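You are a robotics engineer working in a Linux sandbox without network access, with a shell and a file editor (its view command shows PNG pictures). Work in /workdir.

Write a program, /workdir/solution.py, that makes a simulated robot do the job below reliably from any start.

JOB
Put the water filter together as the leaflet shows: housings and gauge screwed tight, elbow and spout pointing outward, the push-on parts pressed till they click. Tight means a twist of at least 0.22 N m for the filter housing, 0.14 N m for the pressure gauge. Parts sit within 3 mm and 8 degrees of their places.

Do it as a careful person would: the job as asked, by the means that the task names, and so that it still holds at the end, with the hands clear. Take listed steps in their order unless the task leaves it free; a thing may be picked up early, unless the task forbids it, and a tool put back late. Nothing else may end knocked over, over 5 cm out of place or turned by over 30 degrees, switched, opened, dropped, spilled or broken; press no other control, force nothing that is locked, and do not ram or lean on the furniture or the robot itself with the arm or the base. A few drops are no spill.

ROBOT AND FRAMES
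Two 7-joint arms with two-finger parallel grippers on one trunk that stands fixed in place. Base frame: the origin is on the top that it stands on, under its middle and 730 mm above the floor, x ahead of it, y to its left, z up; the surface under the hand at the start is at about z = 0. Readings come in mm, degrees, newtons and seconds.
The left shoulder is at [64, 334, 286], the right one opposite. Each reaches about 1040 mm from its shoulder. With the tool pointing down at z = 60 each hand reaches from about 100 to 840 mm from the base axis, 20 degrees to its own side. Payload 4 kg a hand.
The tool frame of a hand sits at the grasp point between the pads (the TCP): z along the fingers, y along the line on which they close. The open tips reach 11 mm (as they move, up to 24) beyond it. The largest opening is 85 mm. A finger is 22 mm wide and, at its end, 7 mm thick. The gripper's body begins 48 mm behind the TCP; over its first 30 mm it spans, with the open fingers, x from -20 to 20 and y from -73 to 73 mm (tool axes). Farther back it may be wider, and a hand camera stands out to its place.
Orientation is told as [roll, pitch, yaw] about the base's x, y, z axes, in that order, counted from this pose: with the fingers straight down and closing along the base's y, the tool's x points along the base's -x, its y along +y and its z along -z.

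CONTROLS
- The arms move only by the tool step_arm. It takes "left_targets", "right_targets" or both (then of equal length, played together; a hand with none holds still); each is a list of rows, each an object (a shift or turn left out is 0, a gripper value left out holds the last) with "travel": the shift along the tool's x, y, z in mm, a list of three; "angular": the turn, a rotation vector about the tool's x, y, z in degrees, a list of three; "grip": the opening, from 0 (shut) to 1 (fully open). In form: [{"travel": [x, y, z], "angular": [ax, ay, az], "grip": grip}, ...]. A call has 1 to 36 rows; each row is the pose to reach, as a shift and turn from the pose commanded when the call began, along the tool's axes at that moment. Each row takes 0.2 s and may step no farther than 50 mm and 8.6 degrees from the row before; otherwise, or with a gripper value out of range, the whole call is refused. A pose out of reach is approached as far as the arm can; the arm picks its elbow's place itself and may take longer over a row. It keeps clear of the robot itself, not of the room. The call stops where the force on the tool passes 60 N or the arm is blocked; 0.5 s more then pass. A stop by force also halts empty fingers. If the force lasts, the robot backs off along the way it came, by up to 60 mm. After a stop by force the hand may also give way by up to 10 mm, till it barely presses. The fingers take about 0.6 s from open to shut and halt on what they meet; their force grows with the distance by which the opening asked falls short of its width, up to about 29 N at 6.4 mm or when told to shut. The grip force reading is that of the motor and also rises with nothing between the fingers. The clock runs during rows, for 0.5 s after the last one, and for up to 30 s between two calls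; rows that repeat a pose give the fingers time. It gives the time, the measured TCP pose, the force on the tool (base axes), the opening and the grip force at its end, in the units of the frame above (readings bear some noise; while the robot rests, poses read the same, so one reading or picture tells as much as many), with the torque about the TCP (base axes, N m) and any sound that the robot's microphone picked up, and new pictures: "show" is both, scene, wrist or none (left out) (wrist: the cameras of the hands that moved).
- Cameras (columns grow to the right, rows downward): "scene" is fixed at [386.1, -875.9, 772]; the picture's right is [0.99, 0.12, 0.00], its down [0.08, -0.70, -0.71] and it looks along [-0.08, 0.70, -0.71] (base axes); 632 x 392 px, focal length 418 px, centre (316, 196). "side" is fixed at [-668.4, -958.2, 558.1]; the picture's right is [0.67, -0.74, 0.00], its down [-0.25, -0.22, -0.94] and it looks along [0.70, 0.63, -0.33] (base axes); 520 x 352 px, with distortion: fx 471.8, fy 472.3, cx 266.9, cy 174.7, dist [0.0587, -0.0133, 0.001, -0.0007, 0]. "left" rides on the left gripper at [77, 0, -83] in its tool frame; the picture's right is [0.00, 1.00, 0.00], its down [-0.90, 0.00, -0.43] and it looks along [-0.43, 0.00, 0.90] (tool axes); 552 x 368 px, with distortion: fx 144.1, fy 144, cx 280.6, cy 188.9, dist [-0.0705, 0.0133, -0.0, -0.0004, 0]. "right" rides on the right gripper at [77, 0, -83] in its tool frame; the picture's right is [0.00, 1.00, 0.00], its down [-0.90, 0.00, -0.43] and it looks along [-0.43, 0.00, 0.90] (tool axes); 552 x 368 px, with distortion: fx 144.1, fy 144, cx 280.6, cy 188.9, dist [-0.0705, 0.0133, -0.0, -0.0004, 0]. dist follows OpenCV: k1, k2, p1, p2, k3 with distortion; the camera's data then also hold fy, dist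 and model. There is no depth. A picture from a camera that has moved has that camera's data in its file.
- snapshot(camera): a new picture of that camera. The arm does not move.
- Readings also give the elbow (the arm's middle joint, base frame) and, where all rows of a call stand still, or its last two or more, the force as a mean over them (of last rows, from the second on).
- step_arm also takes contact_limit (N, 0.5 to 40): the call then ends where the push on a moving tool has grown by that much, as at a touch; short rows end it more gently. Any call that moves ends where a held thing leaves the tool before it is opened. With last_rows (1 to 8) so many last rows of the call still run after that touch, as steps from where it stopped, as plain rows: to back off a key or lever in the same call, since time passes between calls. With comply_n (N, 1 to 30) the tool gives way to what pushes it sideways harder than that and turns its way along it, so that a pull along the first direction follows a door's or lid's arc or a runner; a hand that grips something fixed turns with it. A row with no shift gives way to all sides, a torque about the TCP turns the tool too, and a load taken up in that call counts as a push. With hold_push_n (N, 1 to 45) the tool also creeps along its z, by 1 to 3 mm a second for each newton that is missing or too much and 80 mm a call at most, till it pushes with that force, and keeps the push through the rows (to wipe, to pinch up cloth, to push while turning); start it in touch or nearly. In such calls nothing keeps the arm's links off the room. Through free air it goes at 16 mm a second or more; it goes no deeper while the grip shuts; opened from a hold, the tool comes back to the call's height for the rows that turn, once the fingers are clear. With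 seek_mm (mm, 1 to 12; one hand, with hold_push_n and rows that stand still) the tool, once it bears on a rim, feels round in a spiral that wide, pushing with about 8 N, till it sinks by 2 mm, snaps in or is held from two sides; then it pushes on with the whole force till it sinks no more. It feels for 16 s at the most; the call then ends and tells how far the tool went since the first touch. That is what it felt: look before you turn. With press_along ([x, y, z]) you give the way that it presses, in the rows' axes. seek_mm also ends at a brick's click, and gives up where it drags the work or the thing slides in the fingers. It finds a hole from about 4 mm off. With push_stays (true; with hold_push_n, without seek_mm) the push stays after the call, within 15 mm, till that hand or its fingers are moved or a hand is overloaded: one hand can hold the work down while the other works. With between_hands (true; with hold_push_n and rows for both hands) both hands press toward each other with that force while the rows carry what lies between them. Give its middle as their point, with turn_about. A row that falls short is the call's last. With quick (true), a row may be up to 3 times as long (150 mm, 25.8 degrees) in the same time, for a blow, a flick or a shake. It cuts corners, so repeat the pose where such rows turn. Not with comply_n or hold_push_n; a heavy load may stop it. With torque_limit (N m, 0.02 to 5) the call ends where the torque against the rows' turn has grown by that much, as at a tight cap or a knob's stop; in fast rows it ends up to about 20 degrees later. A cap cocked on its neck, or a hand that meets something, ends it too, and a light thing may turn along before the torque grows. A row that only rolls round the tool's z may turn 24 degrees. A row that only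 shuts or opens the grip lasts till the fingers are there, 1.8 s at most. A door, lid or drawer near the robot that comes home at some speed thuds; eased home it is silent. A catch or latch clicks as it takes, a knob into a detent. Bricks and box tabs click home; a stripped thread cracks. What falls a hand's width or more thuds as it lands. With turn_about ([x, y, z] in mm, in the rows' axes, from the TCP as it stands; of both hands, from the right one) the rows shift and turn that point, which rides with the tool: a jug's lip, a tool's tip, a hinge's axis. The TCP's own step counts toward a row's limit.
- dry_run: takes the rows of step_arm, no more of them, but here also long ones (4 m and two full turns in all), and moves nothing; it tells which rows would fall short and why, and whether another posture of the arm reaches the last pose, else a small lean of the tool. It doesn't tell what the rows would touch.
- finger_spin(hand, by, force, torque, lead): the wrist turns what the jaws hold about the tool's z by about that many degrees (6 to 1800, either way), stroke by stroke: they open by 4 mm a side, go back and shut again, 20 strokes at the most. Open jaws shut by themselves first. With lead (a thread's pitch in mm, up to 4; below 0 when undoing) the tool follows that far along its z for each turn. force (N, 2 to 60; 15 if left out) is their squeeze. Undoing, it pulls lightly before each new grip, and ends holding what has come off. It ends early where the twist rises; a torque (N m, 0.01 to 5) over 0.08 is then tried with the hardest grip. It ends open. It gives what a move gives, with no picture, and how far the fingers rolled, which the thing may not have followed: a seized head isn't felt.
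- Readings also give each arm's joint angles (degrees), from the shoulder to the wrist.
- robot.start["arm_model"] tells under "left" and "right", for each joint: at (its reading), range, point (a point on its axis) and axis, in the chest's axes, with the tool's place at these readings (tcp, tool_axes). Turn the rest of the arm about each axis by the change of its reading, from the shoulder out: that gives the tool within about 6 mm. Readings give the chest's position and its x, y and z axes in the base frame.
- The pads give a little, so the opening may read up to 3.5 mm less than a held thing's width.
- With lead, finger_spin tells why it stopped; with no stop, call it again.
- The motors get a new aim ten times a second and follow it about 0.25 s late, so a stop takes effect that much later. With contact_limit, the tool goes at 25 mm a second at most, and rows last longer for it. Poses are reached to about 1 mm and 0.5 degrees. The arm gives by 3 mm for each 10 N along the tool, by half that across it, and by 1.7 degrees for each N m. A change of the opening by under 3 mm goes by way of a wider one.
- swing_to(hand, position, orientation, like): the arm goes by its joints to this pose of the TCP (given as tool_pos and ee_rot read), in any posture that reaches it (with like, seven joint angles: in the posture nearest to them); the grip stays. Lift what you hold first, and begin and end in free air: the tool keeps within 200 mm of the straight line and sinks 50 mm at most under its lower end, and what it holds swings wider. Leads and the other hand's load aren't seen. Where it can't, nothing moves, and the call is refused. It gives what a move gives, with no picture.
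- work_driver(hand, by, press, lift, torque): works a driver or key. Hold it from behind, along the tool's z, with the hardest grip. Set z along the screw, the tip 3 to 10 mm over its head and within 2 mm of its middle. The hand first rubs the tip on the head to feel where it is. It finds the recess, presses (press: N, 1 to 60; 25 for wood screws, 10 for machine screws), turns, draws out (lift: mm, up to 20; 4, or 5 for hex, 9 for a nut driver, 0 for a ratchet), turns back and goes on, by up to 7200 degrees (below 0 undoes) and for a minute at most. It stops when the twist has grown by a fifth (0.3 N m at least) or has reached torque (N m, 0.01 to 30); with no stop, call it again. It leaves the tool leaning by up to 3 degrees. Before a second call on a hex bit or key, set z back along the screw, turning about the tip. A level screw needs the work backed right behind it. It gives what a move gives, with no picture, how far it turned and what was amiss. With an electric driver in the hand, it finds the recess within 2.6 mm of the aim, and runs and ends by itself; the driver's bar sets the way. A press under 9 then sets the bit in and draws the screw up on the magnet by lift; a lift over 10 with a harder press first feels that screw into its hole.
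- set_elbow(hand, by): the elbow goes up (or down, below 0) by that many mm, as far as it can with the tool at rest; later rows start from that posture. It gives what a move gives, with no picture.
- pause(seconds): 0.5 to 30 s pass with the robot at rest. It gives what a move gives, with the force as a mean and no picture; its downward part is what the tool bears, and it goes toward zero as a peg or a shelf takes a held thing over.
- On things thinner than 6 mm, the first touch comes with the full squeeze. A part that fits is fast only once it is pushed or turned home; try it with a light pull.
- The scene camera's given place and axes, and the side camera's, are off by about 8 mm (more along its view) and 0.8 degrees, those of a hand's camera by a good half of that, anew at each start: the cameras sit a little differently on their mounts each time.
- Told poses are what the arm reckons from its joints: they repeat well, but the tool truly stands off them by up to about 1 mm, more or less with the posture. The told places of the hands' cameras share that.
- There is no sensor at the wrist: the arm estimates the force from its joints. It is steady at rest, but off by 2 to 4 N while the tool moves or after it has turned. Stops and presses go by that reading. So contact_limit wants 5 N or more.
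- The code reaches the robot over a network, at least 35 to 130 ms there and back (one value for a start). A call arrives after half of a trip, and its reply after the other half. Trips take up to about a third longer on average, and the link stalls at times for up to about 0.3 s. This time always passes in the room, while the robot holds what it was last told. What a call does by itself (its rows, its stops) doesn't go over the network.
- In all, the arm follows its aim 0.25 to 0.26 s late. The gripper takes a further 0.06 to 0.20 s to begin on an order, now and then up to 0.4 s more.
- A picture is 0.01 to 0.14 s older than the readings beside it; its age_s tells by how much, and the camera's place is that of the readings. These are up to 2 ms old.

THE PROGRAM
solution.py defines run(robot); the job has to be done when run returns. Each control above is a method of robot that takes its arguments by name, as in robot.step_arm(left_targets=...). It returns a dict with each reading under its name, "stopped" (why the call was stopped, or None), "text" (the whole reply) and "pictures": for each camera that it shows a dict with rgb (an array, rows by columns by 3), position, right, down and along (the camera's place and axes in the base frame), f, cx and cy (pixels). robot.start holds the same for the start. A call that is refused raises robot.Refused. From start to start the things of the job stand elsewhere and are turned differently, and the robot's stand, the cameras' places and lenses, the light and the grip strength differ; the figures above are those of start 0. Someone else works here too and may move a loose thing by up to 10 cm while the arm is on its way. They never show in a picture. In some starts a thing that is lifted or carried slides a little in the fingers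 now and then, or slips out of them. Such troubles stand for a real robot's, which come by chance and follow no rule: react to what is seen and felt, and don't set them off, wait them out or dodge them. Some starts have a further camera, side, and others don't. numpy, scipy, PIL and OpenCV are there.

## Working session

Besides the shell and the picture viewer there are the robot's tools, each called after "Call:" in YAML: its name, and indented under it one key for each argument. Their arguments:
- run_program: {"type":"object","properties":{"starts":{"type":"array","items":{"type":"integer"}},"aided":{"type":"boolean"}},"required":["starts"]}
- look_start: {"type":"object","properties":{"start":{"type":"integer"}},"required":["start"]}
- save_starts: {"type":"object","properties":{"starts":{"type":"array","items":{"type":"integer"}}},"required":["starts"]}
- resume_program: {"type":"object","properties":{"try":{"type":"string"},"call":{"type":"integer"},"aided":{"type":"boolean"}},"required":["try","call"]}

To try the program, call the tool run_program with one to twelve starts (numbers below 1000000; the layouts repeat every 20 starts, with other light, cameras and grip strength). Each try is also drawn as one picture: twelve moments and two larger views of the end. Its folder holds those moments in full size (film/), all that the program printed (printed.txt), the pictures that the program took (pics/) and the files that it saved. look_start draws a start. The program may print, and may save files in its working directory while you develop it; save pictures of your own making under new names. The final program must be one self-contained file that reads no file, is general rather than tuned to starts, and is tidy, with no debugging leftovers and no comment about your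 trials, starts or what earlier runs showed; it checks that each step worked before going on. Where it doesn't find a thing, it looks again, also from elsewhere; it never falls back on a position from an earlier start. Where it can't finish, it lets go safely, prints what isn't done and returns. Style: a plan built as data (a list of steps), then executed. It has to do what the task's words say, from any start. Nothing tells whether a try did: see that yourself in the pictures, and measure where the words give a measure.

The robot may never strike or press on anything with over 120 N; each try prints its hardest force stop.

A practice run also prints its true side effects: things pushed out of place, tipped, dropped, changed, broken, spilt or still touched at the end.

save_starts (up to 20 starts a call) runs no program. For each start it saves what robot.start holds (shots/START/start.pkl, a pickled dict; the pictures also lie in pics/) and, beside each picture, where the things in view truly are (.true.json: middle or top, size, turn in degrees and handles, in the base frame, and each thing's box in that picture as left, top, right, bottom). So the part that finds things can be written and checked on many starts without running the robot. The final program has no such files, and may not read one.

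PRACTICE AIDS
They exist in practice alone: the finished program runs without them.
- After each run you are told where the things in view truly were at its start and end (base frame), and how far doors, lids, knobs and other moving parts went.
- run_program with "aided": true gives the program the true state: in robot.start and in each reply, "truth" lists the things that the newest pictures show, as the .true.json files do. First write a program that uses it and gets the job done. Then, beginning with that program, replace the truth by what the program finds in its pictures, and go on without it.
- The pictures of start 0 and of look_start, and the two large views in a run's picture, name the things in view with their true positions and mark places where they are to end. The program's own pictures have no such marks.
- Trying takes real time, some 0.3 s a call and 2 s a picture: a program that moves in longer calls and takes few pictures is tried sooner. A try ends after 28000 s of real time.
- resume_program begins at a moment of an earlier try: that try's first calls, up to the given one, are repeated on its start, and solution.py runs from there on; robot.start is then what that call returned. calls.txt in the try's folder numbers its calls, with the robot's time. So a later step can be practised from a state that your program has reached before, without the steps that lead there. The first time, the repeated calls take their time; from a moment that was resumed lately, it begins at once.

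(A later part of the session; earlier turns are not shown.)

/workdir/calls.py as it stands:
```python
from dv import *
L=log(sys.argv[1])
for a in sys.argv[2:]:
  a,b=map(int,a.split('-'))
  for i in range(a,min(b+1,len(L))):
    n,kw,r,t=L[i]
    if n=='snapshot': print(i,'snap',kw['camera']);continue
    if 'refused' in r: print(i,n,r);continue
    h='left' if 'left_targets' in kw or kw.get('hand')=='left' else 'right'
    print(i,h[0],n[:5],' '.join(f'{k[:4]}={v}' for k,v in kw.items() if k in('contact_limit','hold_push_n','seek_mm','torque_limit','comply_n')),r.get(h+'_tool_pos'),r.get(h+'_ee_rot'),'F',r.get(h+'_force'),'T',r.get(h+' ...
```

View /workdir/runs/035_start89/film.png

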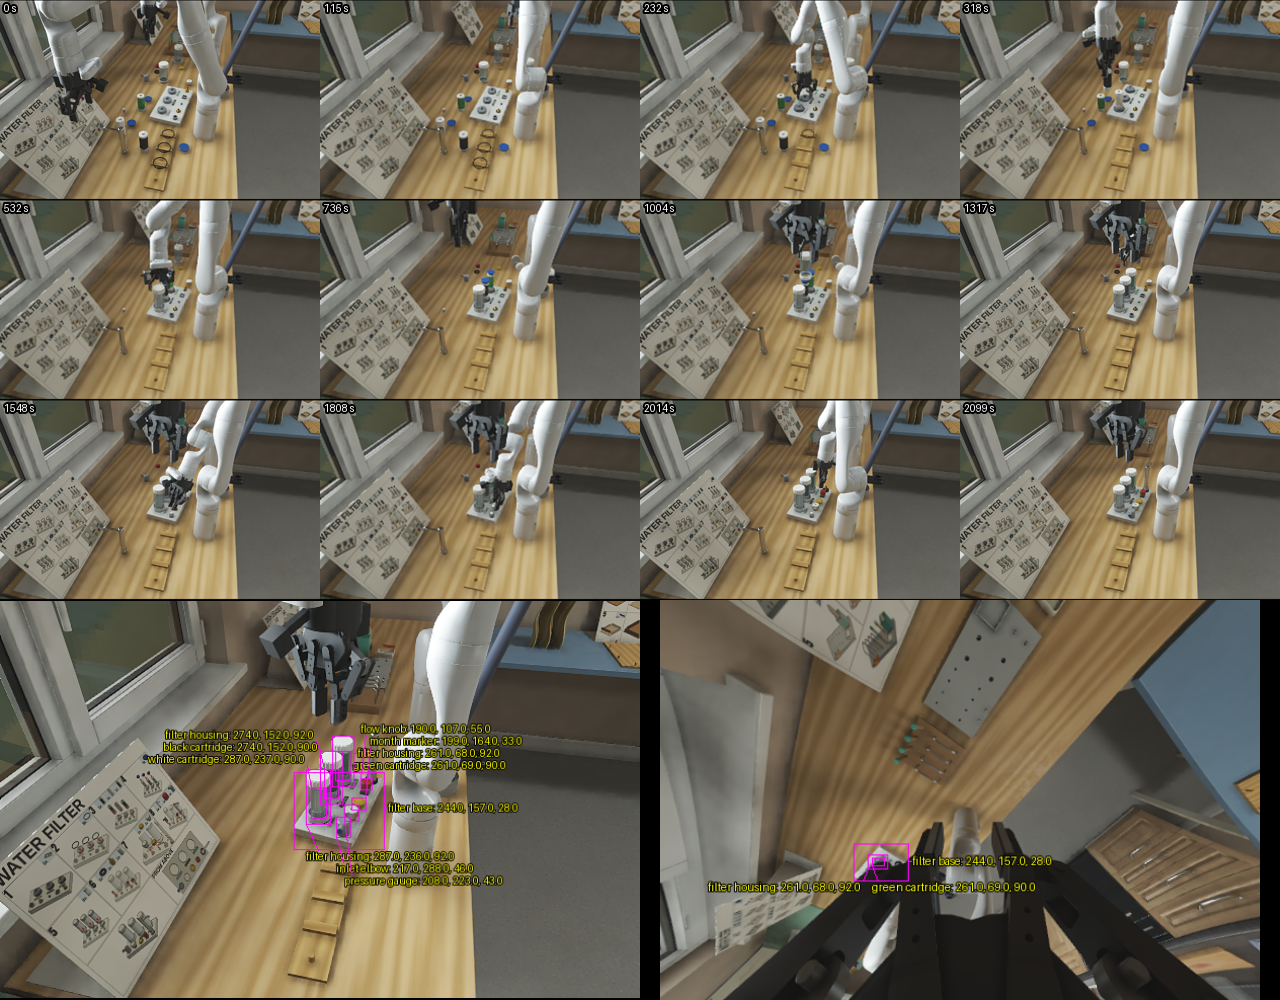

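```bash
cd /workdir && cat src/80_work.py
```

```text
# ---------------------------------------------------------------- handling the parts

OPEN_TO_TAKE, OPEN_TO_LEAVE = 16, 8     # how much wider than a part the fingers open
SPOTS = sorted(lattice(range(-3, 4), range(-3, 4)).reshape(-1, 2) @ ((0.8, 0), (0.4, 0.7)), key=np.linalg.norm)[:37]


def opening(kind, turning):
    """How far the fingers open on a part that is in place; they need more room to swing back round it."""
    return kind.width / 4 if turning else OPEN_TO_LEAVE


def resting_poses(kind, point, grasps):
    """The poses in which a part can be put down at a point, upright or on its side, each with the grasps for it."""
    for yaw in range(0, 360, 60) if kind.period else (0,):
        yield shift(*point) @ turn(z=yaw), grasps
    for grasp in grasps:
        if abs(grasp.lean) > 70:
            outward = np.degrees(np.arctan2(*(point - grasp.hand.shoulder)[1::-1]))
            on_its_side = BODIES[kind].at_rest(87) @ turn(z=180 * (grasp.lean > 0) - grasp.twist)
            yield shift(*point) @ turn(z=outward) @ on_its_side, [grasp]


def stopover(bench, kind, source, target=None, avoid=()):
    """A free spot on which to put a part, from which it can be taken on to the target: (cost, grasp, pose)."""
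    table = bench.table
    shapes = [*bench.rack, *bench.felt, bench.plate(), *avoid, *(one for part in bench.loose for one in part.bulk())]
    room = np.min([table.clearance(shapes), table.clearance(FIXTURES) - 50, table.margin() - 20], 0)
    merit = np.minimum(room, 110) - 0.05 * table.distance(bench.base[:3, 3])
    for ways in filter(None, (source, target)):
        best = min(ways, key=lambda grasp: ways[grasp].cost)
        handy, weight = (660, 1.5) if best.lean in SIDE_LEANS else (450, 0.5)
        merit -= weight * np.maximum(abs(table.distance(best.hand.shoulder) - handy) - 130, 0)
    merit[(room < kind.radius + 25) | ~bench.area()] = -np.inf
    found = [(np.inf, None, None)]
    for count in range(16 * bool(source)):
        if not np.isfinite(merit.max()) or count >= (3 if kind.period else 8) and min(way[0] for way in found) < 60:
            break
        point = table.grid.reshape(-1, 3)[merit.argmax()]
        merit[table.distance(point) < 70] = -np.inf
        for pose, grasps in resting_poses(kind, point, list(source)):
            part = Part(kind, pose)
            cost, grasp = best_grasp(source, bench.approaches(part, OPEN_TO_TAKE, grasps=grasps))
            if part.lying():
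                cost += 100
            elif grasp and target:
                cost += min(best_grasp(bench.approaches(part, OPEN_TO_TAKE, grasps=list(target)), target)[0], 60)
            found.append((cost, grasp, pose))
    return min(found, key=lambda way: way[0])


def choose(bench, step):
    """The part to take for a step, the grasp and its spin, and where to stand it first if it needs a new grip.

    The grasp is None if the hands cannot get at any such part.
    """
    if not any(part.kind is step.kind for part in bench.loose):
        bench.find_missing()
    sources = {part: bench.approaches(part, OPEN_TO_TAKE) for part in bench.loose if part.kind is step.kind}
    if not sources:
        raise DeadEnd(f"no {step.kind.name} was found")
    turning = bool(step.thread)
    target = bench.approaches(Part(step.kind, step.pose(bench.base)), opening(step.kind, turning), turning)
    if not target:
        raise Trouble(f"the place of the {step.kind.name} is out of reach")
    if step.frail:
        lean = max(min(abs(grasp.lean) for grasp in target), 8)
        target = {grasp: way for grasp, way in target.items() if abs(grasp.lean) <= lean}
    routes = [(*best_grasp(source, target), None, part) for part, source in sources.items()]
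    if min(route[0] for route in routes) > min(way.cost for way in target.values()) + 10:
        routes += [(*stopover(bench, step.kind, source, target), part) for part, source in sources.items() if source]
    _, grasp, stand, part = min(routes, key=lambda route: route[0])
    return part, grasp, grasp and sources[part][grasp].spin, stand


def take(bench, part, grasp, spin):
    """Picks a part up.  It is looked at all the way down; if it has moved, this gives up and returns False."""
    hand, kind = grasp.hand, part.kind
    just_above = (2 * kind.radius if part.lying() else kind.height - kind.grip) + 15

    def tool(above=0):
        on_part = grasp.tool(part, spin)
        return shift(*above * way_out(on_part)) @ on_part

    def still_there(view):
        if bench.follow(part, view):
            return True
        hand.in_vain += [tool()] * (part not in bench.loose)
        return False

    bench.send(hand, tool(CLEAR_HEIGHT - part.pose[2, 3]))
    overview = hand.look()
    bench.table.take_in(overview)
    if not (bench.unchanged(overview, part.pose) and still_there(overview)):
        return False
    hand.move(tool(just_above), width=kind.width + OPEN_TO_TAKE)
    hand.check_at(tool(just_above))
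    if not still_there(hand.look()):
        return False
    hand.move(tool(just_above - 10))
    hand.move(tool(), pace=5, contact_limit=10)
    if not (part.lying() or still_there(hand.look())):
        return False
    if part.lying() and hand.pose[2, 3] > tool()[2, 3] + 8:
        fingers = carry(hand.pose, np.outer((1, -1), (0, hand.width / 2 + 12, 0)))
        outer = max(fingers, key=lambda finger: np.linalg.norm(finger - bench.base[:3, 3]))
        bench.felt.append(Cylinder(14, 0, hand.tips()[2] + 3, shift(*outer[:2])))
    hand.check_at(tool())
    hand.grip(0)
    hand.held, hand.grasp = Part(kind, inverse(hand.pose) @ part.pose @ turn(z=spin)), grasp
    hand.held.pose[1, 3] = 0
    hand.last_held = hand.pose
    if not hand.holds_well():
        hand.in_vain.append(tool())
        let_go(hand)
        hand.rise()
        bench.find_again([part], hand.look())
        return False
    bench.loose.remove(part)
    hand.rise()
    return True


def measure_load(hand, view):
    """Measures how the held part sits in the fingers; it may have slid or swung between the pads."""
    kind, pose = hand.held.kind, hand.held.pose
    level = tool_pose(carry(hand.pose, (0, 0, tip_reach(kind.width) - 8)), heading(hand.pose))
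    pivot = inverse(hand.pose) @ level

    def moved(p):
        return pivot @ nudge(p) @ inverse(pivot) @ pose

    def placed(p, view):
        return inverse(view.camera.mount) @ moved(p)

    spin = 3 * bool(kind.arm)
    firm, firm_support = align([view], kind.shapes, placed, (1, 0.5, 0.1, 0, 0.1, spin), (3, 2, 2))
    slid, slid_support = align([view], kind.shapes, placed, (4, 0.5, 4, 0, 4, spin), (9, 7, 5, 4, 3, 2, 2))
    hand.held.pose = moved(slid if kind is RING or slid_support > firm_support + 0.2 else firm)


def bring(bench, hand, pose, turning=False):
    """Carries the held part high above a pose; returns its approach."""
    kind = hand.held.kind
    way = bench.approaches(Part(kind, pose), opening(kind, turning), turning, [hand.grasp]).get(hand.grasp)
    if not way:
        raise Trouble(f"there is no room to put the {kind.name} down")
    bench.send(hand, shift(z=CLEAR_HEIGHT - pose[2, 3]) @ pose @ turn(z=way.spin) @ inverse(hand.held.pose))
    return way


def let_go(hand):
    kind, hand.released, hand.held = hand.held.kind, (hand.pose, hand.held), None
    hand.grip(max(kind.width, hand.width) + OPEN_TO_LEAVE)
    if hand.grasp.lean in SIDE_LEANS:
        hand.move(hand.pose @ shift(z=-kind.radius - 35), pace=10)
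    hand.lift(kind.height - kind.grip + 25, pace=15)


def take_back(hand):
    """Grips the part that was let go last in the same way again."""
    tool, held = hand.released
    hand.move(shift(z=25) @ tool, width=held.kind.width + OPEN_TO_LEAVE)
    hand.move(tool, pace=5, contact_limit=10)
    hand.held = held
    hand.grip(0)


def stand_down(bench, hand, pose):
    """Puts the held part on the table.  One that may roll, or may be the wrong way up, is looked at anew."""
    part = Part(hand.held.kind, pose @ turn(z=bring(bench, hand, pose).spin))
    if not part.lying():
        measure_load(hand, hand.look())
    tool = part.pose @ inverse(hand.held.pose)
    hand.move(shift(z=12) @ tool, pace=20 if hand.grasp.lean in SIDE_LEANS else 45)
    if np.linalg.norm((hand.pose - tool)[:3, 3] - 12 * UP) > 6:
        bench.felt.append(Cylinder(40, 0, 100, upright(pose)))
        raise Trouble(f"the {part.kind.name} cannot be put down here")
    hand.lift(-18, pace=2, contact_limit=6)
    let_go(hand)
    bench.loose.append(part)
    if part.lying() or hand.grasp.lean in SIDE_LEANS and part.kind in (CAP, MARKER, KNOB):
        bench.find_again([part], hand.look())


def aim_offset(bench, hand, step, view):
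    """How far off its place a view shows the socket or the cartridge on which a part goes."""
    below = [part for part in bench.parts()[len(bench.loose):] if apart(part.pose, step.pose(bench.base)) < 1]
    if step.kind is RING:
        shapes, pose = SOCKET, step.pose(bench.base, 0)
    elif step.kind is CAP:
        shapes, pose = below[-1].kind.shapes[1:], below[-1].pose
    else:
        return np.zeros(3)
    others = bench.screens(Part(step.kind, pose)) + [(BODIES[CAP].shapes, hand.load())] * (step.kind is CAP)
    seen, support = fit([view], shapes, pose, (2, 2, 0, 0, 0, 0), (3, 2, 2), others)
    return (seen - pose)[:3, 3] * (support > 0.4)


def line_up(bench, hand, step):
    """Brings the held part just above its place on the base, by sight; returns the approach."""
    for _ in range(3):
        way = bring(bench, hand, step.pose(bench.base), bool(step.thread))
        if not hand.holds_well():
            break
        for above in (15, 4, 4, 4):
            view = hand.look()
            measure_load(hand, view)
            if not bench.follow_base(view, hand):
                break
            aim = shift(*aim_offset(bench, hand, step, view)) @ step.pose(bench.base, step.mouth + above)
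            close = above < 15 and apart(hand.load(), aim) < 2.5
            tool = aim @ turn(z=way.spin) @ inverse(hand.held.pose)
            hand.move(tool)
            hand.check_at(tool)
            if close:
                return way
    raise Trouble(f"the {step.kind.name} could not be lined up")


def peck(hand, aim):
    """A part that has caught on a rim is lifted and set down at ever new spots round the aim, till it sinks."""
    caught = hand.pose[2, 3]
    for spot in SPOTS:
        hand.lift(5)
        hand.move(shift(*spot, caught + 1.5 - aim[2, 3]) @ aim)
        hand.move(shift(*spot, caught - 3.5 - aim[2, 3]) @ aim, pace=2)
        if hand.pose[2, 3] < caught - 1.7:
            return True
        caught = hand.pose[2, 3]
    return False


def put_on(hand, step):
    """Lowers the held part to its seat or to the start of its thread; on a frail part it stops short of the seat."""
    hand.sounds.clear()
    aim = hand.pose
    rest = step.seat + (step.thread[0] * step.thread[1] if step.thread else 5 * step.frail)
    end = aim[2, 3] - min(hand.load()[2, 3] - rest, hand.tips()[2] - PLATE)
    for _ in range(4):
        hand.lift(end - 1.5 - hand.pose[2, 3], pace=1.5 if step.frail else 3, contact_limit=6)
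        if not step.frail:
            hand.press(7)
        if hand.pose[2, 3] < end + 3 + (step.mouth - rest) / 25:
            return
        if not peck(hand, aim):
            break
    raise Trouble(f"the {step.kind.name} does not go on")


def ease_over(hand, step):
    """A ring that is pressed on its socket's rim swings up between the pads, so it is tried lightly till it is past.

    Its far side is hidden from the camera and is given more room.
    """
    aim, gap = hand.pose @ shift(-0.8), hand.load()[2, 3] - step.mouth
    for spot in SPOTS[:19]:
        hand.move(shift(*spot, 2.5 - gap) @ aim)
        hand.move(shift(*spot, -4 - gap) @ aim, pace=1, contact_limit=5)
        if hand.load()[2, 3] < step.mouth - 2.8:
            return
        hand.lift(7)
    raise Trouble(f"the {step.kind.name} does not go on")


def press_till_click(hand, travel):
    """Goes down in small steps, so that the push ends with the click."""
    before = len(hand.sounds)
    for _ in range(travel):
        hand.lift(-1)
        if hand.sounds[before:]:
            break
    hand.lift(travel + 5)


def tap(hand, top):
    """Presses on a point with the edge of the shut fingers."""
    hand.grip(0)
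    if tilt(hand.pose @ FINGERS_DOWN) < 3:
        hand.move(max(hand.pose @ turn(y=5), hand.pose @ turn(y=-5), key=hand.reaches))
    hand.move(shift(*(top + 3 * UP - hand.tips())) @ hand.pose, pace=10)
    press_till_click(hand, 11)


def fit_gently(bench, hand, step):
    """Drops a part onto a frail one and taps it home.

    A frail part that has unlatched does not latch again under its load, so that is lifted off and used to press it.
    """
    held = hand.held
    for _ in range(6):
        line_up(bench, hand, step)
        put_on(hand, step)
        seated = shift(z=step.seat - hand.load()[2, 3]) @ hand.pose
        if hand.sounds[-2:] == ["pop", "snap"]:
            hand.sounds.clear()
        if not hand.sounds:
            let_go(hand)
        if not hand.sounds:
            tap(hand, carry(seated @ held.pose, step.kind.height * UP))
        if "snap" in hand.sounds:
            if "pop" in hand.sounds:
                print(f"Not done: the part under the {step.kind.name} has unlatched.")
            return
        if not hand.held:
            hand.released = seated, held
            take_back(hand)
        hand.lift(step.mouth + 6 - hand.load()[2, 3], pace=3)
        for height in (step.mouth + 6, step.mouth + 2):
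            hand.move(shift(z=height - step.seat) @ seated @ shift(y=8))
        press_till_click(hand, 9)
    raise Trouble(f"the {step.kind.name} does not click home")


def click_home(hand, step):
    for force in (12, 20):
        if hand.sounds[-1:] != ["snap"]:
            hand.press(force)
    if hand.sounds[-1:] != ["snap"]:
        raise Trouble(f"the {step.kind.name} does not click home")
    top = carry(hand.load(), step.kind.height * UP)
    let_go(hand)
    for _ in range(3):
        if "pop" in hand.sounds:
            hand.sounds.clear()
            tap(hand, top)


def stroke(hand, held, angle, sink, **options):
    """Turns the hand clockwise about a part's axis while it sinks; returns how far it turned, and if it was stopped."""
    start = hand.pose
    down, about, pace = -held.pose[:3, 2], held.pose[:3, 3], 8
    if tilt(held.pose @ FINGERS_DOWN) < 2:
        down, about, pace = UP, np.zeros(3), 16 if angle > 0 else 24
    rows = [{"travel": (k * sink * down).tolist(), "angular": (k * angle * down).tolist()}
            for k in np.linspace(0, 1, int(abs(angle) / pace) + 2)[1:]]
    stopped = hand.play(rows, turn_about=about.tolist(), **options)["stopped"]
    return angle / 2 + wrap(heading(start) - heading(hand.pose) - angle / 2), bool(stopped)


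def screw_tight(hand, step, sweep):
    """Turns the held part down its thread, stroke by stroke.

    Returns True when the twist stops the hand twice running, and False when the fingers have turned well beyond
    the thread's end: they slip on a part only when it is tighter than need be.
    """
    pitch, turns, torque = step.thread
    held, first = hand.held, hand.pose
    total, stops = 0, 0
    while total < 360 * (turns + 2.5):
        turned, stopped = stroke(hand, held, sweep, pitch * sweep / 360, torque_limit=torque)
        total += turned
        stops = stops * (turned < 30) + 1 if stopped else 0
        if stops >= 2 and total > 360 * turns - 300:
            return True
        if stops == 6:
            break
        hand.held = None
        hand.grip(step.kind.width + opening(step.kind, True))
        if stopped and turned < sweep - 35:
            turned = 0
        stroke(hand, held, -turned, 0)
        hand.move(shift(z=-pitch * min(total / 360, turns)) @ first)
        hand.held = held
        hand.grip(0)
    return False


def check_seated(bench, hand, step):
    """Looks at a part that has been let go; one that stands proud or askew is taken back."""
    kind, view, others = step.kind, hand.look(), bench.screens() + [(BASE, bench.base)]
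    tool, held = hand.released
    home = shift(*(tool @ held.pose)[:2, 3], step.seat) @ turn(z=heading(step.pose(bench.base)))
    spread = (1, 1, 5, 6 * step.swings, 6 * step.swings, 4 * bool(kind.arm))
    fits = [fit([view], kind.shapes, shift(z=rise) @ home, spread, others=others) for rise in (0, 9)]
    pose, support = fits[fits[1][1] > fits[0][1] + 0.1]
    if 0 < support < 0.2:
        raise Trouble(f"the {kind.name} is not on its place")
    proud, askew = pose[2, 3] - step.seat, abs(wrap(heading(pose) - heading(home)))
    if support > 0.45 and (proud > (1.8 if step.swings else 4.5) or askew > 7):
        take_back(hand)
        raise Trouble(f"the {kind.name} does not sit right")


def screw_on(bench, hand, step):
    way = line_up(bench, hand, step)
    put_on(hand, step)
    try:
        tight = screw_tight(hand, step, way.sweep)
        let_go(hand)
        if not tight:
            check_seated(bench, hand, step)
    except (Trouble, bench.robot.Refused) as trouble:
        hand.held = None
        hand.grip(step.kind.width + OPEN_TO_LEAVE)
        raise DeadEnd(trouble) from trouble


def move_aside(bench, part, avoid):
    """Stands a part elsewhere, away from some shapes; returns False if there is no way to."""
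    source = bench.approaches(part, OPEN_TO_TAKE)
    _, grasp, stand = stopover(bench, part.kind, source, avoid=avoid)
    if grasp and take(bench, part, grasp, source[grasp].spin):
        stand_down(bench, grasp.hand, stand)
    return bool(grasp)


def shoves(bench, part):
    """Ways for the shut fingers to roll or push a part that lies towards more room.

    Each is (merit, hand, the tool's first pose, its travel, whether it rolls the part).
    """
    kind, obstacles = part.kind, bench.obstacles(part)
    core = np.array([shape.place[:3, 3] for shape in part.bulk()]) - kind.radius * UP
    bearing = np.degrees(np.arctan2(part.pose[1, 2], part.pose[0, 2]))
    for angle in range(0, 360, 45):
        way = turn(z=bearing + angle)[:3, 0]
        gain = min(clearance(obstacles, core + 20 * way)) - min(clearance(obstacles, core))
        rolls = angle % 180 == 90 and not kind.period and abs(tilt(part.pose) - 90) < 20
        start, travel = part.middle() + kind.radius * (0.9 * UP - 0.35 * way), 1.4 * kind.radius * way
        if not rolls:
            behind = kind.radius + abs(way @ part.pose[:3, 2]) * max(kind.height / 2 - kind.radius, 0) + 18
            start, travel = part.middle() * (1, 1, 0) + (BODIES[kind].lowest(part.pose) + 3) * UP - behind * way, 45 * way
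        for hand, yaw, lean in product(bench.sighted * int(gain > 2), range(0, 360, 45), (0, 20, -20, 35, -35)):
            tool = tool_pose(start + abs(lean) / 5.3 * UP, bearing + angle + yaw, lean) @ shift(z=-tip_reach(0))
            path = np.array([0 * UP, travel, *np.outer((30, 60, 90, 170), way_out(tool))])
            if all(hand.reaches(shift(*offset) @ tool) for offset in path):
                room = min(clearance(obstacles, np.vstack(carry(tool, hand_points(0)) + path[:, None])))
                merit = gain + min(room, 10) + 6 * (yaw % 180 == 0) - abs(lean) / 6 - abs(hand.stance(tool)[2]) / 90
                if room > 1.5:
                    yield merit, hand, tool, travel, rolls


def shove(bench, part):
    """Moves a part that lies a little way with the shut fingers; returns False if there is no way to."""
    options = list(shoves(bench, part)) if part.lying() else []
    if not options:
        return False
    _, hand, tool, travel, rolls = max(options, key=lambda option: option[0])
    bench.send(hand, shift(*170 * way_out(tool)) @ tool)
    if bench.follow(part, hand.look()):
        hand.move(shift(*(8 if rolls else 45) * way_out(tool)) @ tool, pace=25, width=0)
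        hand.move(shift(z=-5 * rolls) @ tool, pace=2, contact_limit=6)
        if rolls:
            hand.move(shift(*travel) @ hand.pose, pace=2, hold_push_n=6, press_along=(-hand.pose[2, :3]).tolist())
        else:
            hand.move(shift(*travel) @ hand.pose, pace=3, contact_limit=10)
        hand.move(shift(*10 * way_out(hand.pose)) @ hand.pose, pace=2)
        hand.rise()
        hand.grip(85)
        bench.find_again([part], hand.look())
    return True


def set_free(bench, part):
    """Makes room round a part that the hands cannot get at."""
    def gap(other):
        return clearance(part.bulk(), other.middle()[None] * (1, 1, 0))[0] - other.kind.radius

    neighbours = sorted((other for other in bench.loose if other is not part), key=gap)
    around = [Cylinder(part.kind.height / 2 + 50, 0, 1, shift(*part.middle()[:2]))]
    if not (any(move_aside(bench, other, around) for other in neighbours if gap(other) < 20)
            or shove(bench, part)
            or any(move_aside(bench, other, around) for other in neighbours if gap(other) < 30 + other.kind.height)):
        bench.loose.remove(part)
        raise Trouble(f"the {part.kind.name} is out of reach")


def fetch(bench, step):
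    """Takes a part for a step, with a new grip on the way if need be; returns the hand that has it."""
    for _ in range(12):
        part, grasp, spin, stand = choose(bench, step)
        if not grasp:
            set_free(bench, part)
        elif take(bench, part, grasp, spin):
            if stand is None:
                return grasp.hand
            stand_down(bench, grasp.hand, stand)
    raise Trouble(f"the {step.kind.name} could not be picked up")


def fit_part(bench, hand, step):
    if step.frail:
        fit_gently(bench, hand, step)
    elif step.thread:
        screw_on(bench, hand, step)
        return
    else:
        line_up(bench, hand, step)
        if step.swings:
            ease_over(hand, step)
        put_on(hand, step)
        if step.clicks:
            click_home(hand, step)
        else:
            hand.press(3)
            let_go(hand)
    check_seated(bench, hand, step)
```

```bash
cd /workdir && cat src/50_arms.py
```

```text
# ---------------------------------------------------------------- the arms

SHORTEST_SPAN, LONGEST_SPAN = 252, 715      # from shoulder to wrist
SHARPEST_WRIST = 110
CLEAR_HEIGHT = 178                          # above all the parts


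class Trouble(Exception):
    """Something did not work as planned."""


class DeadEnd(Trouble):
    """Trying again would do harm."""


def tool_pose(point, yaw, lean=0):
    """The fingers down at a point, the camera towards yaw and the wrist leaning that way."""
    return shift(*point) @ turn(z=yaw) @ turn(y=lean) @ turn(x=180)


def way_out(tool):
    """The way from a pose for each mm of height: straight up or, beside the bracket, back along the fingers."""
    tucked = BRACKET.gaps(tool[None, :3, 3])[0][0] < 35 and tool[2, 2] < -0.5
    return tool[:3, 2] / tool[2, 2] if tucked else UP


class Hand:
    def __init__(self, robot, side):
        self.robot, self.side = robot, side
        self.sounds = []
        self.held = None    # a Part, with its pose in the tool's frame
        self.grasp = None
        self.released = None    # its pose and its load when it last let go
        self.in_vain = []       # poses that it could not reach or work from
        self.note(robot.start)
        self.last_held = self.pose
        model = robot.start["arm_model"][side]
        points = np.array([*model["point"], model["tcp"]])
        self.shoulder = robot.start["chest position"] + points[0] * (1, 1, 0)
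        self.upper_arm, self.forearm, self.length = np.linalg.norm(np.diff(points[1::2], axis=0), axis=1)
        self.sense = np.sign(model["axis"][0][2])
        self.camera = Camera(robot.start["pictures"][side], self.pose)

    def note(self, reply):
        pose = shift(*reply[self.side + "_tool_pos"])
        pose[:3, :3] = Rotation.from_euler("xyz", reply[self.side + "_ee_rot"], degrees=True).as_matrix()
        self.pose = pose @ FINGERS_DOWN
        self.width = reply[self.side + "_gripper_width"]
        self.sounds += re.findall("snap|pop|crack", str(reply.get("heard")))
        return reply

    def view(self, picture):
        return View(picture, self.camera, self.pose, self.width)

    def look(self):
        return self.view(self.robot.snapshot(camera=self.side)["pictures"][self.side])

    def wrist(self, pose):
        """From the shoulder to the wrist."""
        return pose[:3, 3] - self.length * pose[:3, 2] - self.shoulder

    def stance(self, pose):
        """The arm's bearing and level reach, and the tool's roll, pitch and side lean in the arm's plane."""
        x, y, _ = self.wrist(pose)
        bearing = np.degrees(np.arctan2(y, x))
        local = turn(z=-bearing) @ pose @ turn(x=180)
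        pitch, aside, roll = Rotation.from_matrix(local[:3, :3]).as_euler("YXZ", degrees=True)
        return bearing, np.hypot(x, y), roll, pitch, aside

    def passes(self, wrists):
        """How near the arm comes to the other arm's column with its wrist at these offsets from the shoulder."""
        way, column = wrists[..., :2], np.array([0, -2 * self.shoulder[1]])
        along = np.clip(way @ column / ((way ** 2).sum(-1) + 1), 0, 1)
        return np.linalg.norm(way * along[..., None] - column, axis=-1)

    def reaches(self, pose):
        wrist = self.wrist(pose)
        span = np.linalg.norm(wrist)
        if not (SHORTEST_SPAN < span < LONGEST_SPAN and self.passes(wrist) > 140 and wrist[0] > -3 * abs(wrist[1])):
            return False
        forearm_slant = np.arccos((span ** 2 + self.forearm ** 2 - self.upper_arm ** 2) / (2 * span * self.forearm))
        return np.degrees(np.arccos(wrist @ pose[:3, 2] / span) - forearm_slant) < SHARPEST_WRIST

    def posture(self, pose):
        """Joint angles near those that reach a pose with the elbow up."""
        bearing, out, roll, pitch, _ = self.stance(pose)
        a, b, rise = self.upper_arm, self.forearm, self.wrist(pose)[2]
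        bend = np.arccos(np.clip((out ** 2 + rise ** 2 - a * a - b * b) / (2 * a * b), -1, 1))
        lift = np.arctan2(out, rise) - np.arctan2(b * np.sin(bend), a + b * np.cos(bend))
        lift, bend = np.degrees([lift, bend])
        return [self.sense * bearing, lift, 0, bend, 0, 180 + pitch - lift - bend, self.sense * roll]

    def spot(self, bearing, out, height, roll):
        point = carry(turn(z=bearing), (out, 0, height)) + self.shoulder * (1, 1, 0)
        return tool_pose(point, bearing + roll)

    def swing(self, goal):
        angles = Rotation.from_matrix((goal @ FINGERS_DOWN)[:3, :3]).as_euler("xyz", degrees=True)
        self.note(self.robot.swing_to(hand=self.side, position=goal[:3, 3].tolist(), orientation=angles.tolist(),
                                      like=list(map(float, self.posture(goal)))))
        self.check_load()

    def route(self, goal, pull):
        """Poses near the straight line but round the arm's own column, drawn up and towards the shoulder by pull."""
        (a, out_a, roll_a, *_), (b, out_b, roll_b, *_) = self.stance(self.pose), self.stance(goal)
        heights, sweep = (self.pose[2, 3], goal[2, 3]), np.radians(abs(b - a)) + 0.01
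        for share in np.linspace(0, 1, max(int(abs(b - a) / 45), pull > 0) + 2)[1:-1]:
            out = np.sin(sweep) / (np.sin(share * sweep) / out_b + np.sin(sweep - share * sweep) / out_a)
            bearing, height, roll = np.dot([(a, b), heights, (roll_a, roll_b)], (1 - share, share))
            yield self.spot(bearing, max(min(out, 560) * (sweep < 3) - pull, 260), height + 15 + pull / 2, roll)
        yield goal

    def travel(self, goal):
        """Through free air."""
        for pull in (0, 70, 140):
            self.rise()
            with suppress(self.robot.Refused):
                for pose in self.route(goal, pull):
                    self.swing(pose)
                break
        self.check_at(goal)

    def check_at(self, goal):
        if np.linalg.norm((self.pose - goal)[:3, 3]) > 4 or angle_between(self.pose, goal) > 4:
            self.in_vain.append(goal)
            raise Trouble(f"the {self.side} hand did not get where it was sent")

    def play(self, rows, **options):
        reply = self.note(self.robot.step_arm(**{self.side + "_targets": rows}, **options))
        self.check_load()
        return reply

    def move(self, goal, pace=45, width=None, **options):
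        """In a straight line, by pace mm a row."""
        way = inverse(self.pose) @ goal
        travel, angular = way[:3, 3], rotation_vector(way)
        count = min(int(max(np.linalg.norm(travel) / pace, np.linalg.norm(angular) / 8)) + 1, 36)
        grip = {} if width is None else {"grip": min(width / 85, 1)}
        return self.play([{"travel": (k * travel).tolist(), "angular": (k * angular).tolist(), **grip}
                          for k in np.linspace(0, 1, count + 1)[1:]], **options)

    def lift(self, height, **options):
        return self.move(shift(z=height) @ self.pose, **options)

    def grip(self, width):
        self.play([{"grip": min(width / 85, 1)}])

    def press(self, force, **options):
        """Straight down."""
        return self.play([{"travel": [0, 0, 0]}] * 6, hold_push_n=force, press_along=(-self.pose[2, :3]).tolist(),
                         **options)

    def load(self):
        """The pose of the held part in the room."""
        return self.pose @ self.held.pose

    def tips(self):
        """The lowest edge of the finger tips."""
        return carry(self.pose, (np.copysign(11, -self.pose[2, 0]), 0, tip_reach(self.width)))

    def check_load(self):
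        if self.held and self.width < 3:
            kind, self.held = self.held.kind, None
            self.lift(2, width=85)
            raise Trouble(f"the {kind.name} is not in the fingers")
        if self.held:
            self.last_held = self.pose

    def holds_well(self):
        return abs(self.width - self.grasp.width(self.held.kind)) < 4.5

    def rise(self):
        """Up, till the fingers and their load are above all the parts, however the hand turns."""
        below = max(np.linalg.norm(self.held.pose[:3, 3]) if self.held else 0, 20)
        if self.pose[2, 3] - below < CLEAR_HEIGHT - 5:
            self.move(shift(*way_out(self.pose) * (CLEAR_HEIGHT + below - self.pose[2, 3])) @ self.pose)

    def perch(self):
        """A pose out of the other arm's way."""
        return self.spot(55 * np.sign(self.shoulder[1]), 250, 480, 0)

    def parked(self):
        return np.linalg.norm((self.perch() - self.pose)[:3, 3]) < 10

    def park(self):
        if not self.parked():
            self.travel(self.perch())
```

```bash
cd /workdir && cat src/70_bench.py
```

```text
# ---------------------------------------------------------------- what is on the table

class Bench:
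    """Keeps track of the base and the parts."""

    def __init__(self, robot):
        self.robot = robot
        self.hands = [Hand(robot, "left"), Hand(robot, "right")]
        self.sighted = []       # the hands whose cameras are calibrated
        self.table = Table()
        self.base = None
        self.loose, self.rack, self.done = [], [], []
        self.felt = []          # things that the hands have met unseen
        self.places = []        # where the parts stood at first

    def parts(self):
        return self.loose + [Part(step.kind, step.pose(self.base)) for step in self.done]

    def missing(self):
        known = self.parts() + [hand.held for hand in self.hands if hand.held]
        return Counter(step.kind for step in PLAN) - Counter(part.kind for part in known)

    def plate(self):
        return Block((-140, -75, 0), (140, 75, PLATE), self.base)

    def fittings(self):
        return [Cylinder(23 if port in STATIONS else 14, 0, 55, self.base @ shift(*port))
                for port in (*STATIONS, INLET, PRESSURE, MONTH, FLOW, OUTLET)]

    def obstacles(self, part):
        """What stands around a part, leaving out what it goes on."""
        shapes = [shape for other in self.parts() if other is not part for shape in other.bulk()] + self.fittings()
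        shapes = [shape for shape in shapes if apart(shape.place, part.pose) > 5]
        beside_plate = part.pose[2, 3] < PLATE - 3 or part.lying()
        return shapes + FIXTURES + self.rack + self.felt + [self.plate()] * int(beside_plate)

    def screens(self, part=None):
        """What may stand in the way of a view of a part, or of the base."""
        tall = [other for other in self.parts() if other.kind.height > 10 and not (part and apart(other.pose, part.pose) < 5)]
        return [(FIXTURES + [shape for other in tall for shape in other.bulk()], np.eye(4))]

    def unknown(self, shapes, fringe=130):
        """A test for points in space that has not been seen to be free, apart from that near some shapes.

        Wooden things pass for the table, so nothing beyond a fringe round the work counts as seen.
        """
        heights = self.table.heights * (self.table.clearance(shapes + [self.plate()]) > 20)
        heights = ndimage.grey_dilation(ndimage.grey_opening(heights, 2), 3)
        heights[ndimage.distance_transform_edt(~self.area()) * Table.CELL > fringe] = Table.UNKNOWN
        return lambda points: np.minimum(points[:, 2], Table.UNKNOWN - 1) < self.table.at(heights, points)

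    def approaches(self, part, play, turning=False, grasps=None):
        grasps, obstacles = grasps or grasps_for(part, self.sighted), self.obstacles(part)
        return approaches(part, grasps, obstacles, self.unknown(obstacles + part.bulk()), play, turning)

    def area(self):
        """The cells between the base and the parts; the leaflet and the wall stand outside them."""
        corners = carry(self.base, lattice((-160, 160), (-100, 100), [0]).reshape(-1, 3))
        return self.table.hull([*corners, *self.places, *(part.pose[:3, 3] for part in self.loose)])

    def send(self, hand, goal):
        """Long ways lead over the base, so that they cut no corner of what stands around."""
        for other in self.hands:
            if other is not hand:
                other.park()
        hand.rise()
        if not hand.parked() and min(apart(*ends) for ends in combinations((hand.pose, self.base, goal), 2)) > 200:
            height, roll = max(hand.pose[2, 3], goal[2, 3]) + 10, hand.stance(goal)[2]
            hand.travel(self.above(hand, self.base[:3, 3], height, roll))
        hand.travel(goal)

    def lookouts(self, hand, height):
        """The cells above which a hand can hover with any roll."""
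        wrists = self.table.grid + hand.wrist(tool_pose(height * UP, 0))
        return ((self.table.distance(hand.shoulder) > 230) & (np.linalg.norm(wrists, axis=2) < LONGEST_SPAN - 25)
                & (hand.passes(wrists) > 190) & (self.table.distance((-40, 0)) > 180) & (self.table.grid[..., 0] > 0))

    def above(self, hand, point, height, roll):
        """The pose nearest to a point at which a hand can hover."""
        away = np.where(self.lookouts(hand, height), self.table.distance(point), np.inf)
        bearing, out, *_ = hand.stance(tool_pose(self.table.grid.reshape(-1, 3)[away.argmin()], 0))
        return hand.spot(bearing, out, height, roll)

    def set_up(self):
        """Finds the base, calibrates the hands' cameras on it, and then finds the parts."""
        pictures = self.robot.start["pictures"]
        views = [hand.view(pictures[hand.side]) for hand in self.hands]
        for attempt in self.base_views(views):
            self.base = find_base(attempt)
            if self.base is not None:
                break
        else:
            raise Trouble("the filter base was not found")
        for hand in sorted(self.hands, key=lambda hand: -apart(shift(*hand.shoulder), self.base)):
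            views += self.calibrate(hand)
        if not self.sighted:
            raise Trouble("the hands' cameras could not be calibrated")
        views = [view for view in views if view.camera.white is not None]
        self.survey(views)
        for kind in self.missing().elements():
            self.search(kind, views, [self.base], 600)
        self.places = [part.pose[:3, 3] for part in self.loose]

    def base_views(self, first):
        """Views in which to look for the base, from further places as they are asked for."""
        yield first
        fixed = [picture for name, picture in self.robot.start["pictures"].items() if name in ("scene", "side")]
        yield [View(picture, Camera(picture)) for picture in fixed]
        for bearing, hand in product((-35, 10, 55), self.hands):
            self.send(hand, hand.spot(bearing * np.sign(hand.shoulder[1]), 320, 340, 0))
            yield [hand.look()]

    def calibrate(self, hand):
        views = []
        aside = np.cross(UP, unit(self.base[:3, 3] - hand.shoulder * (1, 1, 0)))
        sense = np.copysign(1, hand.stance(hand.pose)[2])
        for roll, offset in ((110, 60), (0, -100), (-110, 60)):
            self.send(hand, self.above(hand, self.base[:3, 3] + offset * aside, CLEAR_HEIGHT + 17, sense * roll))
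            views.append(hand.look())
        base, support = calibrate(hand.camera, views, self.base)
        if support > 0.45:
            self.base = base
            self.sighted.append(hand)
            learn_colours(views, base)
        return views

    def vacant(self, kind, level, room, fringe=3):
        """A test for places on the base, or on the table and a fringe of cells, that have this much room.

        Far smaller parts don't count: they are not mistaken for that kind, and it may have pushed them aside.
        """
        top = ndimage.maximum_filter(self.table.margin() > 0, 1 + 2 * fringe) | self.area()
        taken = FIXTURES + [shape for part in self.parts() for shape in part.footprint()
                            if 2 * max(part.kind.height, part.kind.width) > kind.height]
        if level == PLATE:
            top, taken = self.table.clearance([self.plate()]) == 0, taken + self.fittings()
        else:
            taken.append(self.plate())
        return lambda places: self.table.at(top, places) & (clearance(taken, places * (1, 1, 0)) > room)

    def recognise(self, views, sure):
        """Adds the missing parts of which the views are that sure that they stand on the table or the rack."""
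        for kind in KINDS:
            levels = (RACK_TOP, 0) if kind is RING else (0,)
            found = [sighting for level in levels if self.missing()[kind]
                     for sighting in sightings(views, kind, level, self.vacant(kind, level, kind.radius - 4), self.screens())]
            for belief, pose in sorted(found, key=lambda sighting: -sighting[0]):
                if belief > sure and self.missing()[kind] and all(apart(pose, part.pose) > 20 for part in self.loose):
                    self.loose.append(Part(kind, pose))
        rings = [part.pose for part in self.loose if part.kind is RING and part.pose[2, 3] > RACK_TOP / 2]
        if len(rings) > 1:
            along = np.degrees(np.arctan2(*(rings[1] - rings[0])[1::-1, 3]))
            self.rack = [Block((-10, -32, -RACK_TOP), (10, 32, 0), shift(*ring[:3, 3]) @ turn(z=along))
                         for ring in rings]

    def look_further(self, views, centres, radius, level):
        """Adds the view that shows most of what the others don't, around some poses and at that level."""
        table, height, options = self.table, 230 + 0.7 * level, []
        away = np.min([table.distance(centre[:3, 3]) for centre in centres], 0)
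        wanted = np.clip((radius + 100 - away) / 250, 0, 1) * (table.margin() > 0)
        wanted = wanted * np.exp(-1.5 * sum(table.sight(view, level, 1.3) for view in views))
        safe = self.area() & (table.margin() > 60)
        for yaw in range(0, 360, 45):
            eye = carry(turn(z=yaw), self.hands[0].camera.mount[:3, 3])
            offsets = (lattice(*[range(-400, 401, table.CELL)] * 2, [0])[:, :, 0] - eye) @ turn(z=yaw)[:3, :2]
            field = np.exp(-((offsets / (0.5, 0.9) / (height - eye[2] - level)) ** 2).sum(2))
            gain = cv2.filter2D(wanted, -1, field) * safe
            for view in views:
                gain *= np.clip(table.distance(view.pose[:3, 3] - eye) / 100, 0.1, 1)
            for hand in self.sighted:
                outward = unit((table.grid - hand.shoulder)[..., :2]) @ unit(eye[:2])
                own = gain * self.lookouts(hand, height) * (outward > -0.85) * (0.6 if hand.parked() else 1)
                options.append((own.max(), hand, tool_pose(table.grid.reshape(-1, 3)[own.argmax()] + height * UP, yaw)))
        gain, hand, pose = max(options, key=lambda option: option[0])
        if gain <= 0:
            raise Trouble("there is no place to look from")
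        self.send(hand, pose)
        views.append(hand.look())
        table.take_in(views[-1])

    def survey(self, views):
        """Looks over the table from ever new places for the parts that stand on it."""
        for view in views:
            self.table.take_in(view)
        for sure in np.linspace(0.34, 0.28, 8):
            self.loose = []
            self.recognise(views, sure)
            if not self.missing():
                return
            self.look_further(views, [self.base], 600, max(kind.height for kind in self.missing()))

    def close_views(self, part):
        """Views of a part from several sides, from as low as the things around it allow."""
        obstacles, place, options, views = self.obstacles(part) + part.bulk(), part.middle(), [], []
        unknown = self.unknown(obstacles, 220)
        for hand, yaw, height in product(self.sighted, range(0, 360, 30), (75, 120, 190)):
            pose = tool_pose(place + height * UP, yaw) @ shift(-35)
            high = shift(z=max(CLEAR_HEIGHT + 25 - pose[2, 3], 0)) @ pose
            points = carry(pose, hand_points(round(hand.width)))
            room = min(clearance(obstacles, points).min(), clearance(COLUMNS, points).min() - 20)
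            way = np.vstack([points, np.linspace(self.base[:3, 3], place, 60)]) + Table.UNKNOWN * UP
            if hand.reaches(pose) and hand.reaches(high) and room > 15 and not unknown(way).any():
                options.append((height / 100 + 40 * unknown(points - 60 * UP).mean(), hand, high, pose))
        while options and len(views) < 3:
            cost, hand, high, pose = min(options, key=lambda option: option[0] + option[1].parked())
            if cost > 5:
                break
            options = [option for option in options if abs(wrap(heading(option[3]) - heading(pose))) > 75]
            self.send(hand, high)
            hand.move(pose)
            views.append(hand.look())
        return views

    def guesses(self, kind, views):
        """Parts of a kind that the views seem to show, standing or not, as (belief, part) with the best first."""
        found, pale = [], (kind.flank or kind.face[0]) in ("white", "cream", "grey", "chrome")
        known = [*FIXTURES, self.plate(), *self.fittings(), *(shape for part in self.parts() for shape in part.bulk())]
        for level in [0] + [PLATE] * (not pale) + [RACK_TOP] * (kind is RING):
            for belief, pose in sightings(views, kind, level, self.vacant(kind, level, kind.radius - 6), self.screens()):
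                if upside_down(views, kind, pose):
                    pose, _ = fit_lying(views, kind, pose @ shift(z=kind.height) @ turn(y=180), self.screens())
                found.append((belief, pose))
            if kind in BODIES:
                found += lying_sightings(views, kind, level, self.vacant(kind, level, 3, 0), self.screens(), known)
        return [(belief, Part(kind, pose)) for belief, pose in sorted(found, key=lambda guess: -guess[0])]

    def search(self, kind, views, centres, radius):
        """Looks for one part in ever wider circles, and takes a close look at whatever is like it."""
        def new(part):
            return all(np.linalg.norm(part.middle() - place) > 30 for place in checked)

        checked = []
        for count in range(14):
            guesses, sure = self.guesses(kind, views), 0.44 - 0.005 * count
            likely = [part for belief, part in guesses if belief > 0.26 - 0.01 * count and new(part)]
            found = [part for belief, part in guesses[:1] if belief > sure and not new(part)]
            if likely and not found:
                checked.append(likely[0].middle())
                close = self.close_views(likely[0])
                views += close
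                if len(close) > 1:
                    found = [part for belief, part in self.guesses(kind, close)[:1] if belief > sure - 0.1]
            if found:
                self.loose += found
                return
            if not likely:
                self.look_further(views, centres, min(radius + 70 * count, 650), kind.height / 2)

    def find_missing(self):
        for kind in self.missing().elements():
            hand = min(self.sighted, key=Hand.parked)
            self.search(kind, [hand.look()], np.linspace(hand.last_held, hand.pose, 5), 200)

    def unchanged(self, view, around):
        """Whether the parts near a pose still stand where they stood; those that don't are found again."""
        gone = []
        for part in (part for part in self.loose if not part.lying()):
            match, weight = likeness(view, part.kind, part.pose[None, :3, 3], self.screens(part))
            if apart(part.pose, around) < 200 and weight > 0.8 and match < 0.15 and self.spot(part, view) is None:
                gone.append(part)
        if gone:
            self.find_again(gone, view)
        return not gone

    def find_again(self, parts, view):
        self.loose = [part for part in self.loose if part not in parts]
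        for part in parts:
            self.search(part.kind, [view], [part.pose], 150)

    def spot(self, part, view):
        """The pose at which a view shows a part, if that is near the last one."""
        if part.lying():
            pose, support = fit_lying([view], part.kind, part.pose, self.screens(part))
            return pose if support > 0.35 else None
        arm = part.kind.arm and view.project(carry(part.pose, np.array([(part.kind.arm[2], 0, part.kind.arm[3])])))
        if part.kind.arm and not view.shows(arm).all():
            pose, support = fit([view], part.kind.shapes, part.pose, (4, 4, 0, 0, 0, 4), (3, 2, 2), self.screens(part))
        else:
            pose, support = fit_standing([view], part.kind, part.pose, self.screens(part))
        match, _ = likeness(view, part.kind, pose[None, :3, 3], self.screens(part))
        return pose if support > (0.3 if match > 0.15 else 0.5) else None

    def follow(self, part, view):
        """Measures a part anew, if the view can show it; tells whether it is still about where it was."""
        if share_in_sight(view, part.kind.shapes, part.pose, self.screens(part)) < 0.3:
            return True
        pose = self.spot(part, view)
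        if pose is None:
            self.find_again([part], view)
            return False
        before = part.pose
        part.pose = min((pose @ turn(z=yaw) for yaw in range(0, 360, part.kind.period or 360)),
                        key=lambda turned: angle_between(before, turned))
        return apart(before, pose) < 6 and angle_between(before, part.pose) < 12

    def follow_base(self, view, hand):
        """Measures the base anew; tells whether it is still about where it was."""
        others = self.screens() + ([(Part(hand.held.kind, hand.load()).bulk(), np.eye(4))] if hand.held else [])
        before = self.base
        pose, support = fit([view], BASE, before, (3, 3, 0, 0, 0, 1), others=others)
        for offset in ((0, 0), (-100, 100), (-100, -100), (100, 0)):
            if support < 0.36:
                self.send(hand, self.above(hand, before[:2, 3] + offset, 330, hand.stance(hand.pose)[2]))
                pose, support = spot_base(hand.look(), before)
        if support < 0.36:
            raise Trouble("the filter base is not where it was")
        self.base = upright(pose)
        return apart(before, pose) < 6 and abs(wrap(heading(pose) - heading(before))) < 3
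```

```bash
cd /workdir && echo 84; python3 calls.py 035_start84 398-406; echo 87; python3 calls.py 035_start87 588-599; echo 99; python3 calls.py 035_start99 150-156; echo 89;  python3 calls.py 035_start89 342-348; python3 calls.py 035_start89 360-365; python3 calls.py 035_start89 470-476
```

```text
84
398 snap right
399 r step_  [374.8, 44.6, 149.0] [0.0, -0.1, -129.8] F [0.1, 0.7, 0.1] T 0.24 w 71.9  
400 r step_ cont=10 [375.2, 44.5, 123.7] [0.0, -0.1, -129.8] F [-1.2, -1.1, 0.0] T -0.16 w 71.9  
401 snap right
402 r step_  [375.3, 44.6, 124.1] [0.0, 0.0, -130.2] F [-0.5, -0.7, 0.3] T -0.19 w 56.1  
403 r step_  [375.9, 43.1, 301.7] [0.0, -0.1, -130.3] F [-0.4, -1.2, -1.6] T -0.15 w 56.1  
404 r swing  [425.5, 22.9, 303.7] [0.1, 0.0, -108.8] F [-1.5, -0.3, -0.1] T -0.24 w 0.0 thud ght hand): the held thing left the tool; the commanded pose is now th
405 r step_  [424.7, 23.3, 305.4] [0.0, 0.0, -108.8] F [-1.3, -0.2, -0.7] T -0.27 w 85.6 thud 
406 snap left
87
588 l step_  [164.5, -199.2, 197.0] [0.0, -7.7, -25.3] F [0.6, -0.9, -1.4] T 0.08 w 44.8  
589 l swing  [281.3, -283.0, 216.6] [0.1, -7.9, -11.4] F [-0.5, 0.1, -1.5] T 0.03 w 44.8  
590 snap left
591 l step_  [280.5, -282.4, 73.3] [0.0, -8.1, -7.8] F [0.5, -0.4, -2.3] T -0.04 w 31.6  
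592 snap left
593 l step_  [281.5, -282.3, 62.5] [-0.1, -8.2, -9.0] F [1.1, -0.4, 0.0] T -0.07 w 31.6  
594 l step_ cont=10 [282.6, -283.0, 38.0] [0.3, -7.7, -9.0] F [0.3, 0.1, 0.4] T -0.02 w 31.6  
595 snap left
596 l step_  [282.5, -283.2, 38.5] [0.2, -7.7, -9.0] F [-0.1, 0.3, -0.3] T -0.07 w 16.0  
597 l step_  [282.1, -282.4, 218.1] [0.0, -7.9, -9.0] F [-1.1, -0.2, -0.7] T 0.03 w 0.0  row 4 (left hand): the held thing left the tool; the commanded pose i
598 l step_  [282.3, -282.4, 219.5] [0.0, -7.9, -9.0] F [-1.4, -0.2, -1.6] T -0.01 w 85.1  
599 snap left
99
150 l step_  [270.4, 723.7, 126.3] [0.0, -3.9, 89.9] F [0.3, 0.2, 2.7] T 0.02 w 52.3  
151 l step_ cont=10 [269.9, 724.4, 93.3] [-0.2, -4.2, 90.3] F [-0.2, -1.8, 0.5] T 0.01 w 52.3  
152 snap left
153 l step_  [269.9, 724.3, 93.5] [-0.2, -4.2, 90.3] F [-0.5, -2.2, 1.4] T -0.04 w 35.5  
154 l step_  [270.1, 724.3, 271.8] [-0.3, -4.2, 90.3] F [-1.4, 0.6, -0.8] T -0.23 w 0.0 thud 
155 l step_  [269.9, 724.5, 273.5] [-0.3, -4.2, 90.3] F [0.5, -0.1, -2.8] T -0.23 w 84.7  
156 snap left
89
342 r step_  [280.0, -307.0, 149.0] [0.1, -0.1, -170.1] F [-1.1, 1.8, -1.5] T -0.32 w 72.0  
343 r step_ cont=10 [279.2, -308.2, 123.7] [0.1, 0.0, -170.1] F [-0.4, 0.6, 1.7] T 0.0 w 72.0  
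344 snap right
345 r step_  [279.4, -308.5, 123.0] [0.2, 0.0, -169.7] F [0.5, 0.4, 1.4] T -0.01 w 56.2  
346 r step_  [278.8, -308.4, 301.8] [0.3, 0.3, -169.7] F [1.0, -0.6, 2.0] T -0.1 w 0.0  row 4 (right hand): the held thing left the tool; the commanded pose 
347 r step_  [279.0, -308.4, 303.7] [0.3, 0.3, -169.7] F [0.6, 0.5, 1.8] T -0.12 w 85.3  
348 snap left
360 r step_ cont=10 [74.3, -152.3, 124.3] [0.1, -8.0, -90.2] F [0.2, -0.6, -1.2] T 0.09 w 72.4  
361 snap right
362 r step_  [74.3, -152.0, 124.5] [0.0, -7.9, -90.1] F [0.6, -2.1, -1.1] T 0.06 w 56.2  
363 r step_  [74.6, -151.6, 302.9] [0.0, -7.4, -90.2] F [0.3, -1.2, -3.4] T -0.15 w 0.0  row 4 (right hand): the held thing left the tool; the commanded pose 
364 r step_  [74.7, -152.0, 305.6] [0.0, -7.5, -90.2] F [-1.5, 1.1, -3.6] T -0.1 w 85.3  
365 snap left
470 r step_  [329.1, -271.1, 147.4] [0.1, -0.1, -170.1] F [-3.3, 0.2, -1.0] T -0.16 w 72.4  
471 r step_ cont=10 [330.2, -271.5, 123.9] [0.0, -0.1, -170.1] F [0.1, -0.1, 0.3] T 0.1 w 72.4  
472 snap right
473 r step_  [330.3, -271.7, 124.4] [-0.3, -0.1, -169.7] F [-0.3, -0.9, 1.9] T 0.05 w 55.4  
474 r step_  [328.2, -271.5, 302.7] [-0.3, 0.1, -170.1] F [0.6, 0.2, 0.7] T -0.19 w 0.0  row 4 (right hand): the held thing left the tool; the commanded pose 
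475 r step_  [328.6, -271.4, 304.4] [-0.3, 0.1, -170.1] F [0.5, 1.4, 0.0] T -0.2 w 85.3  
476 snap left
```

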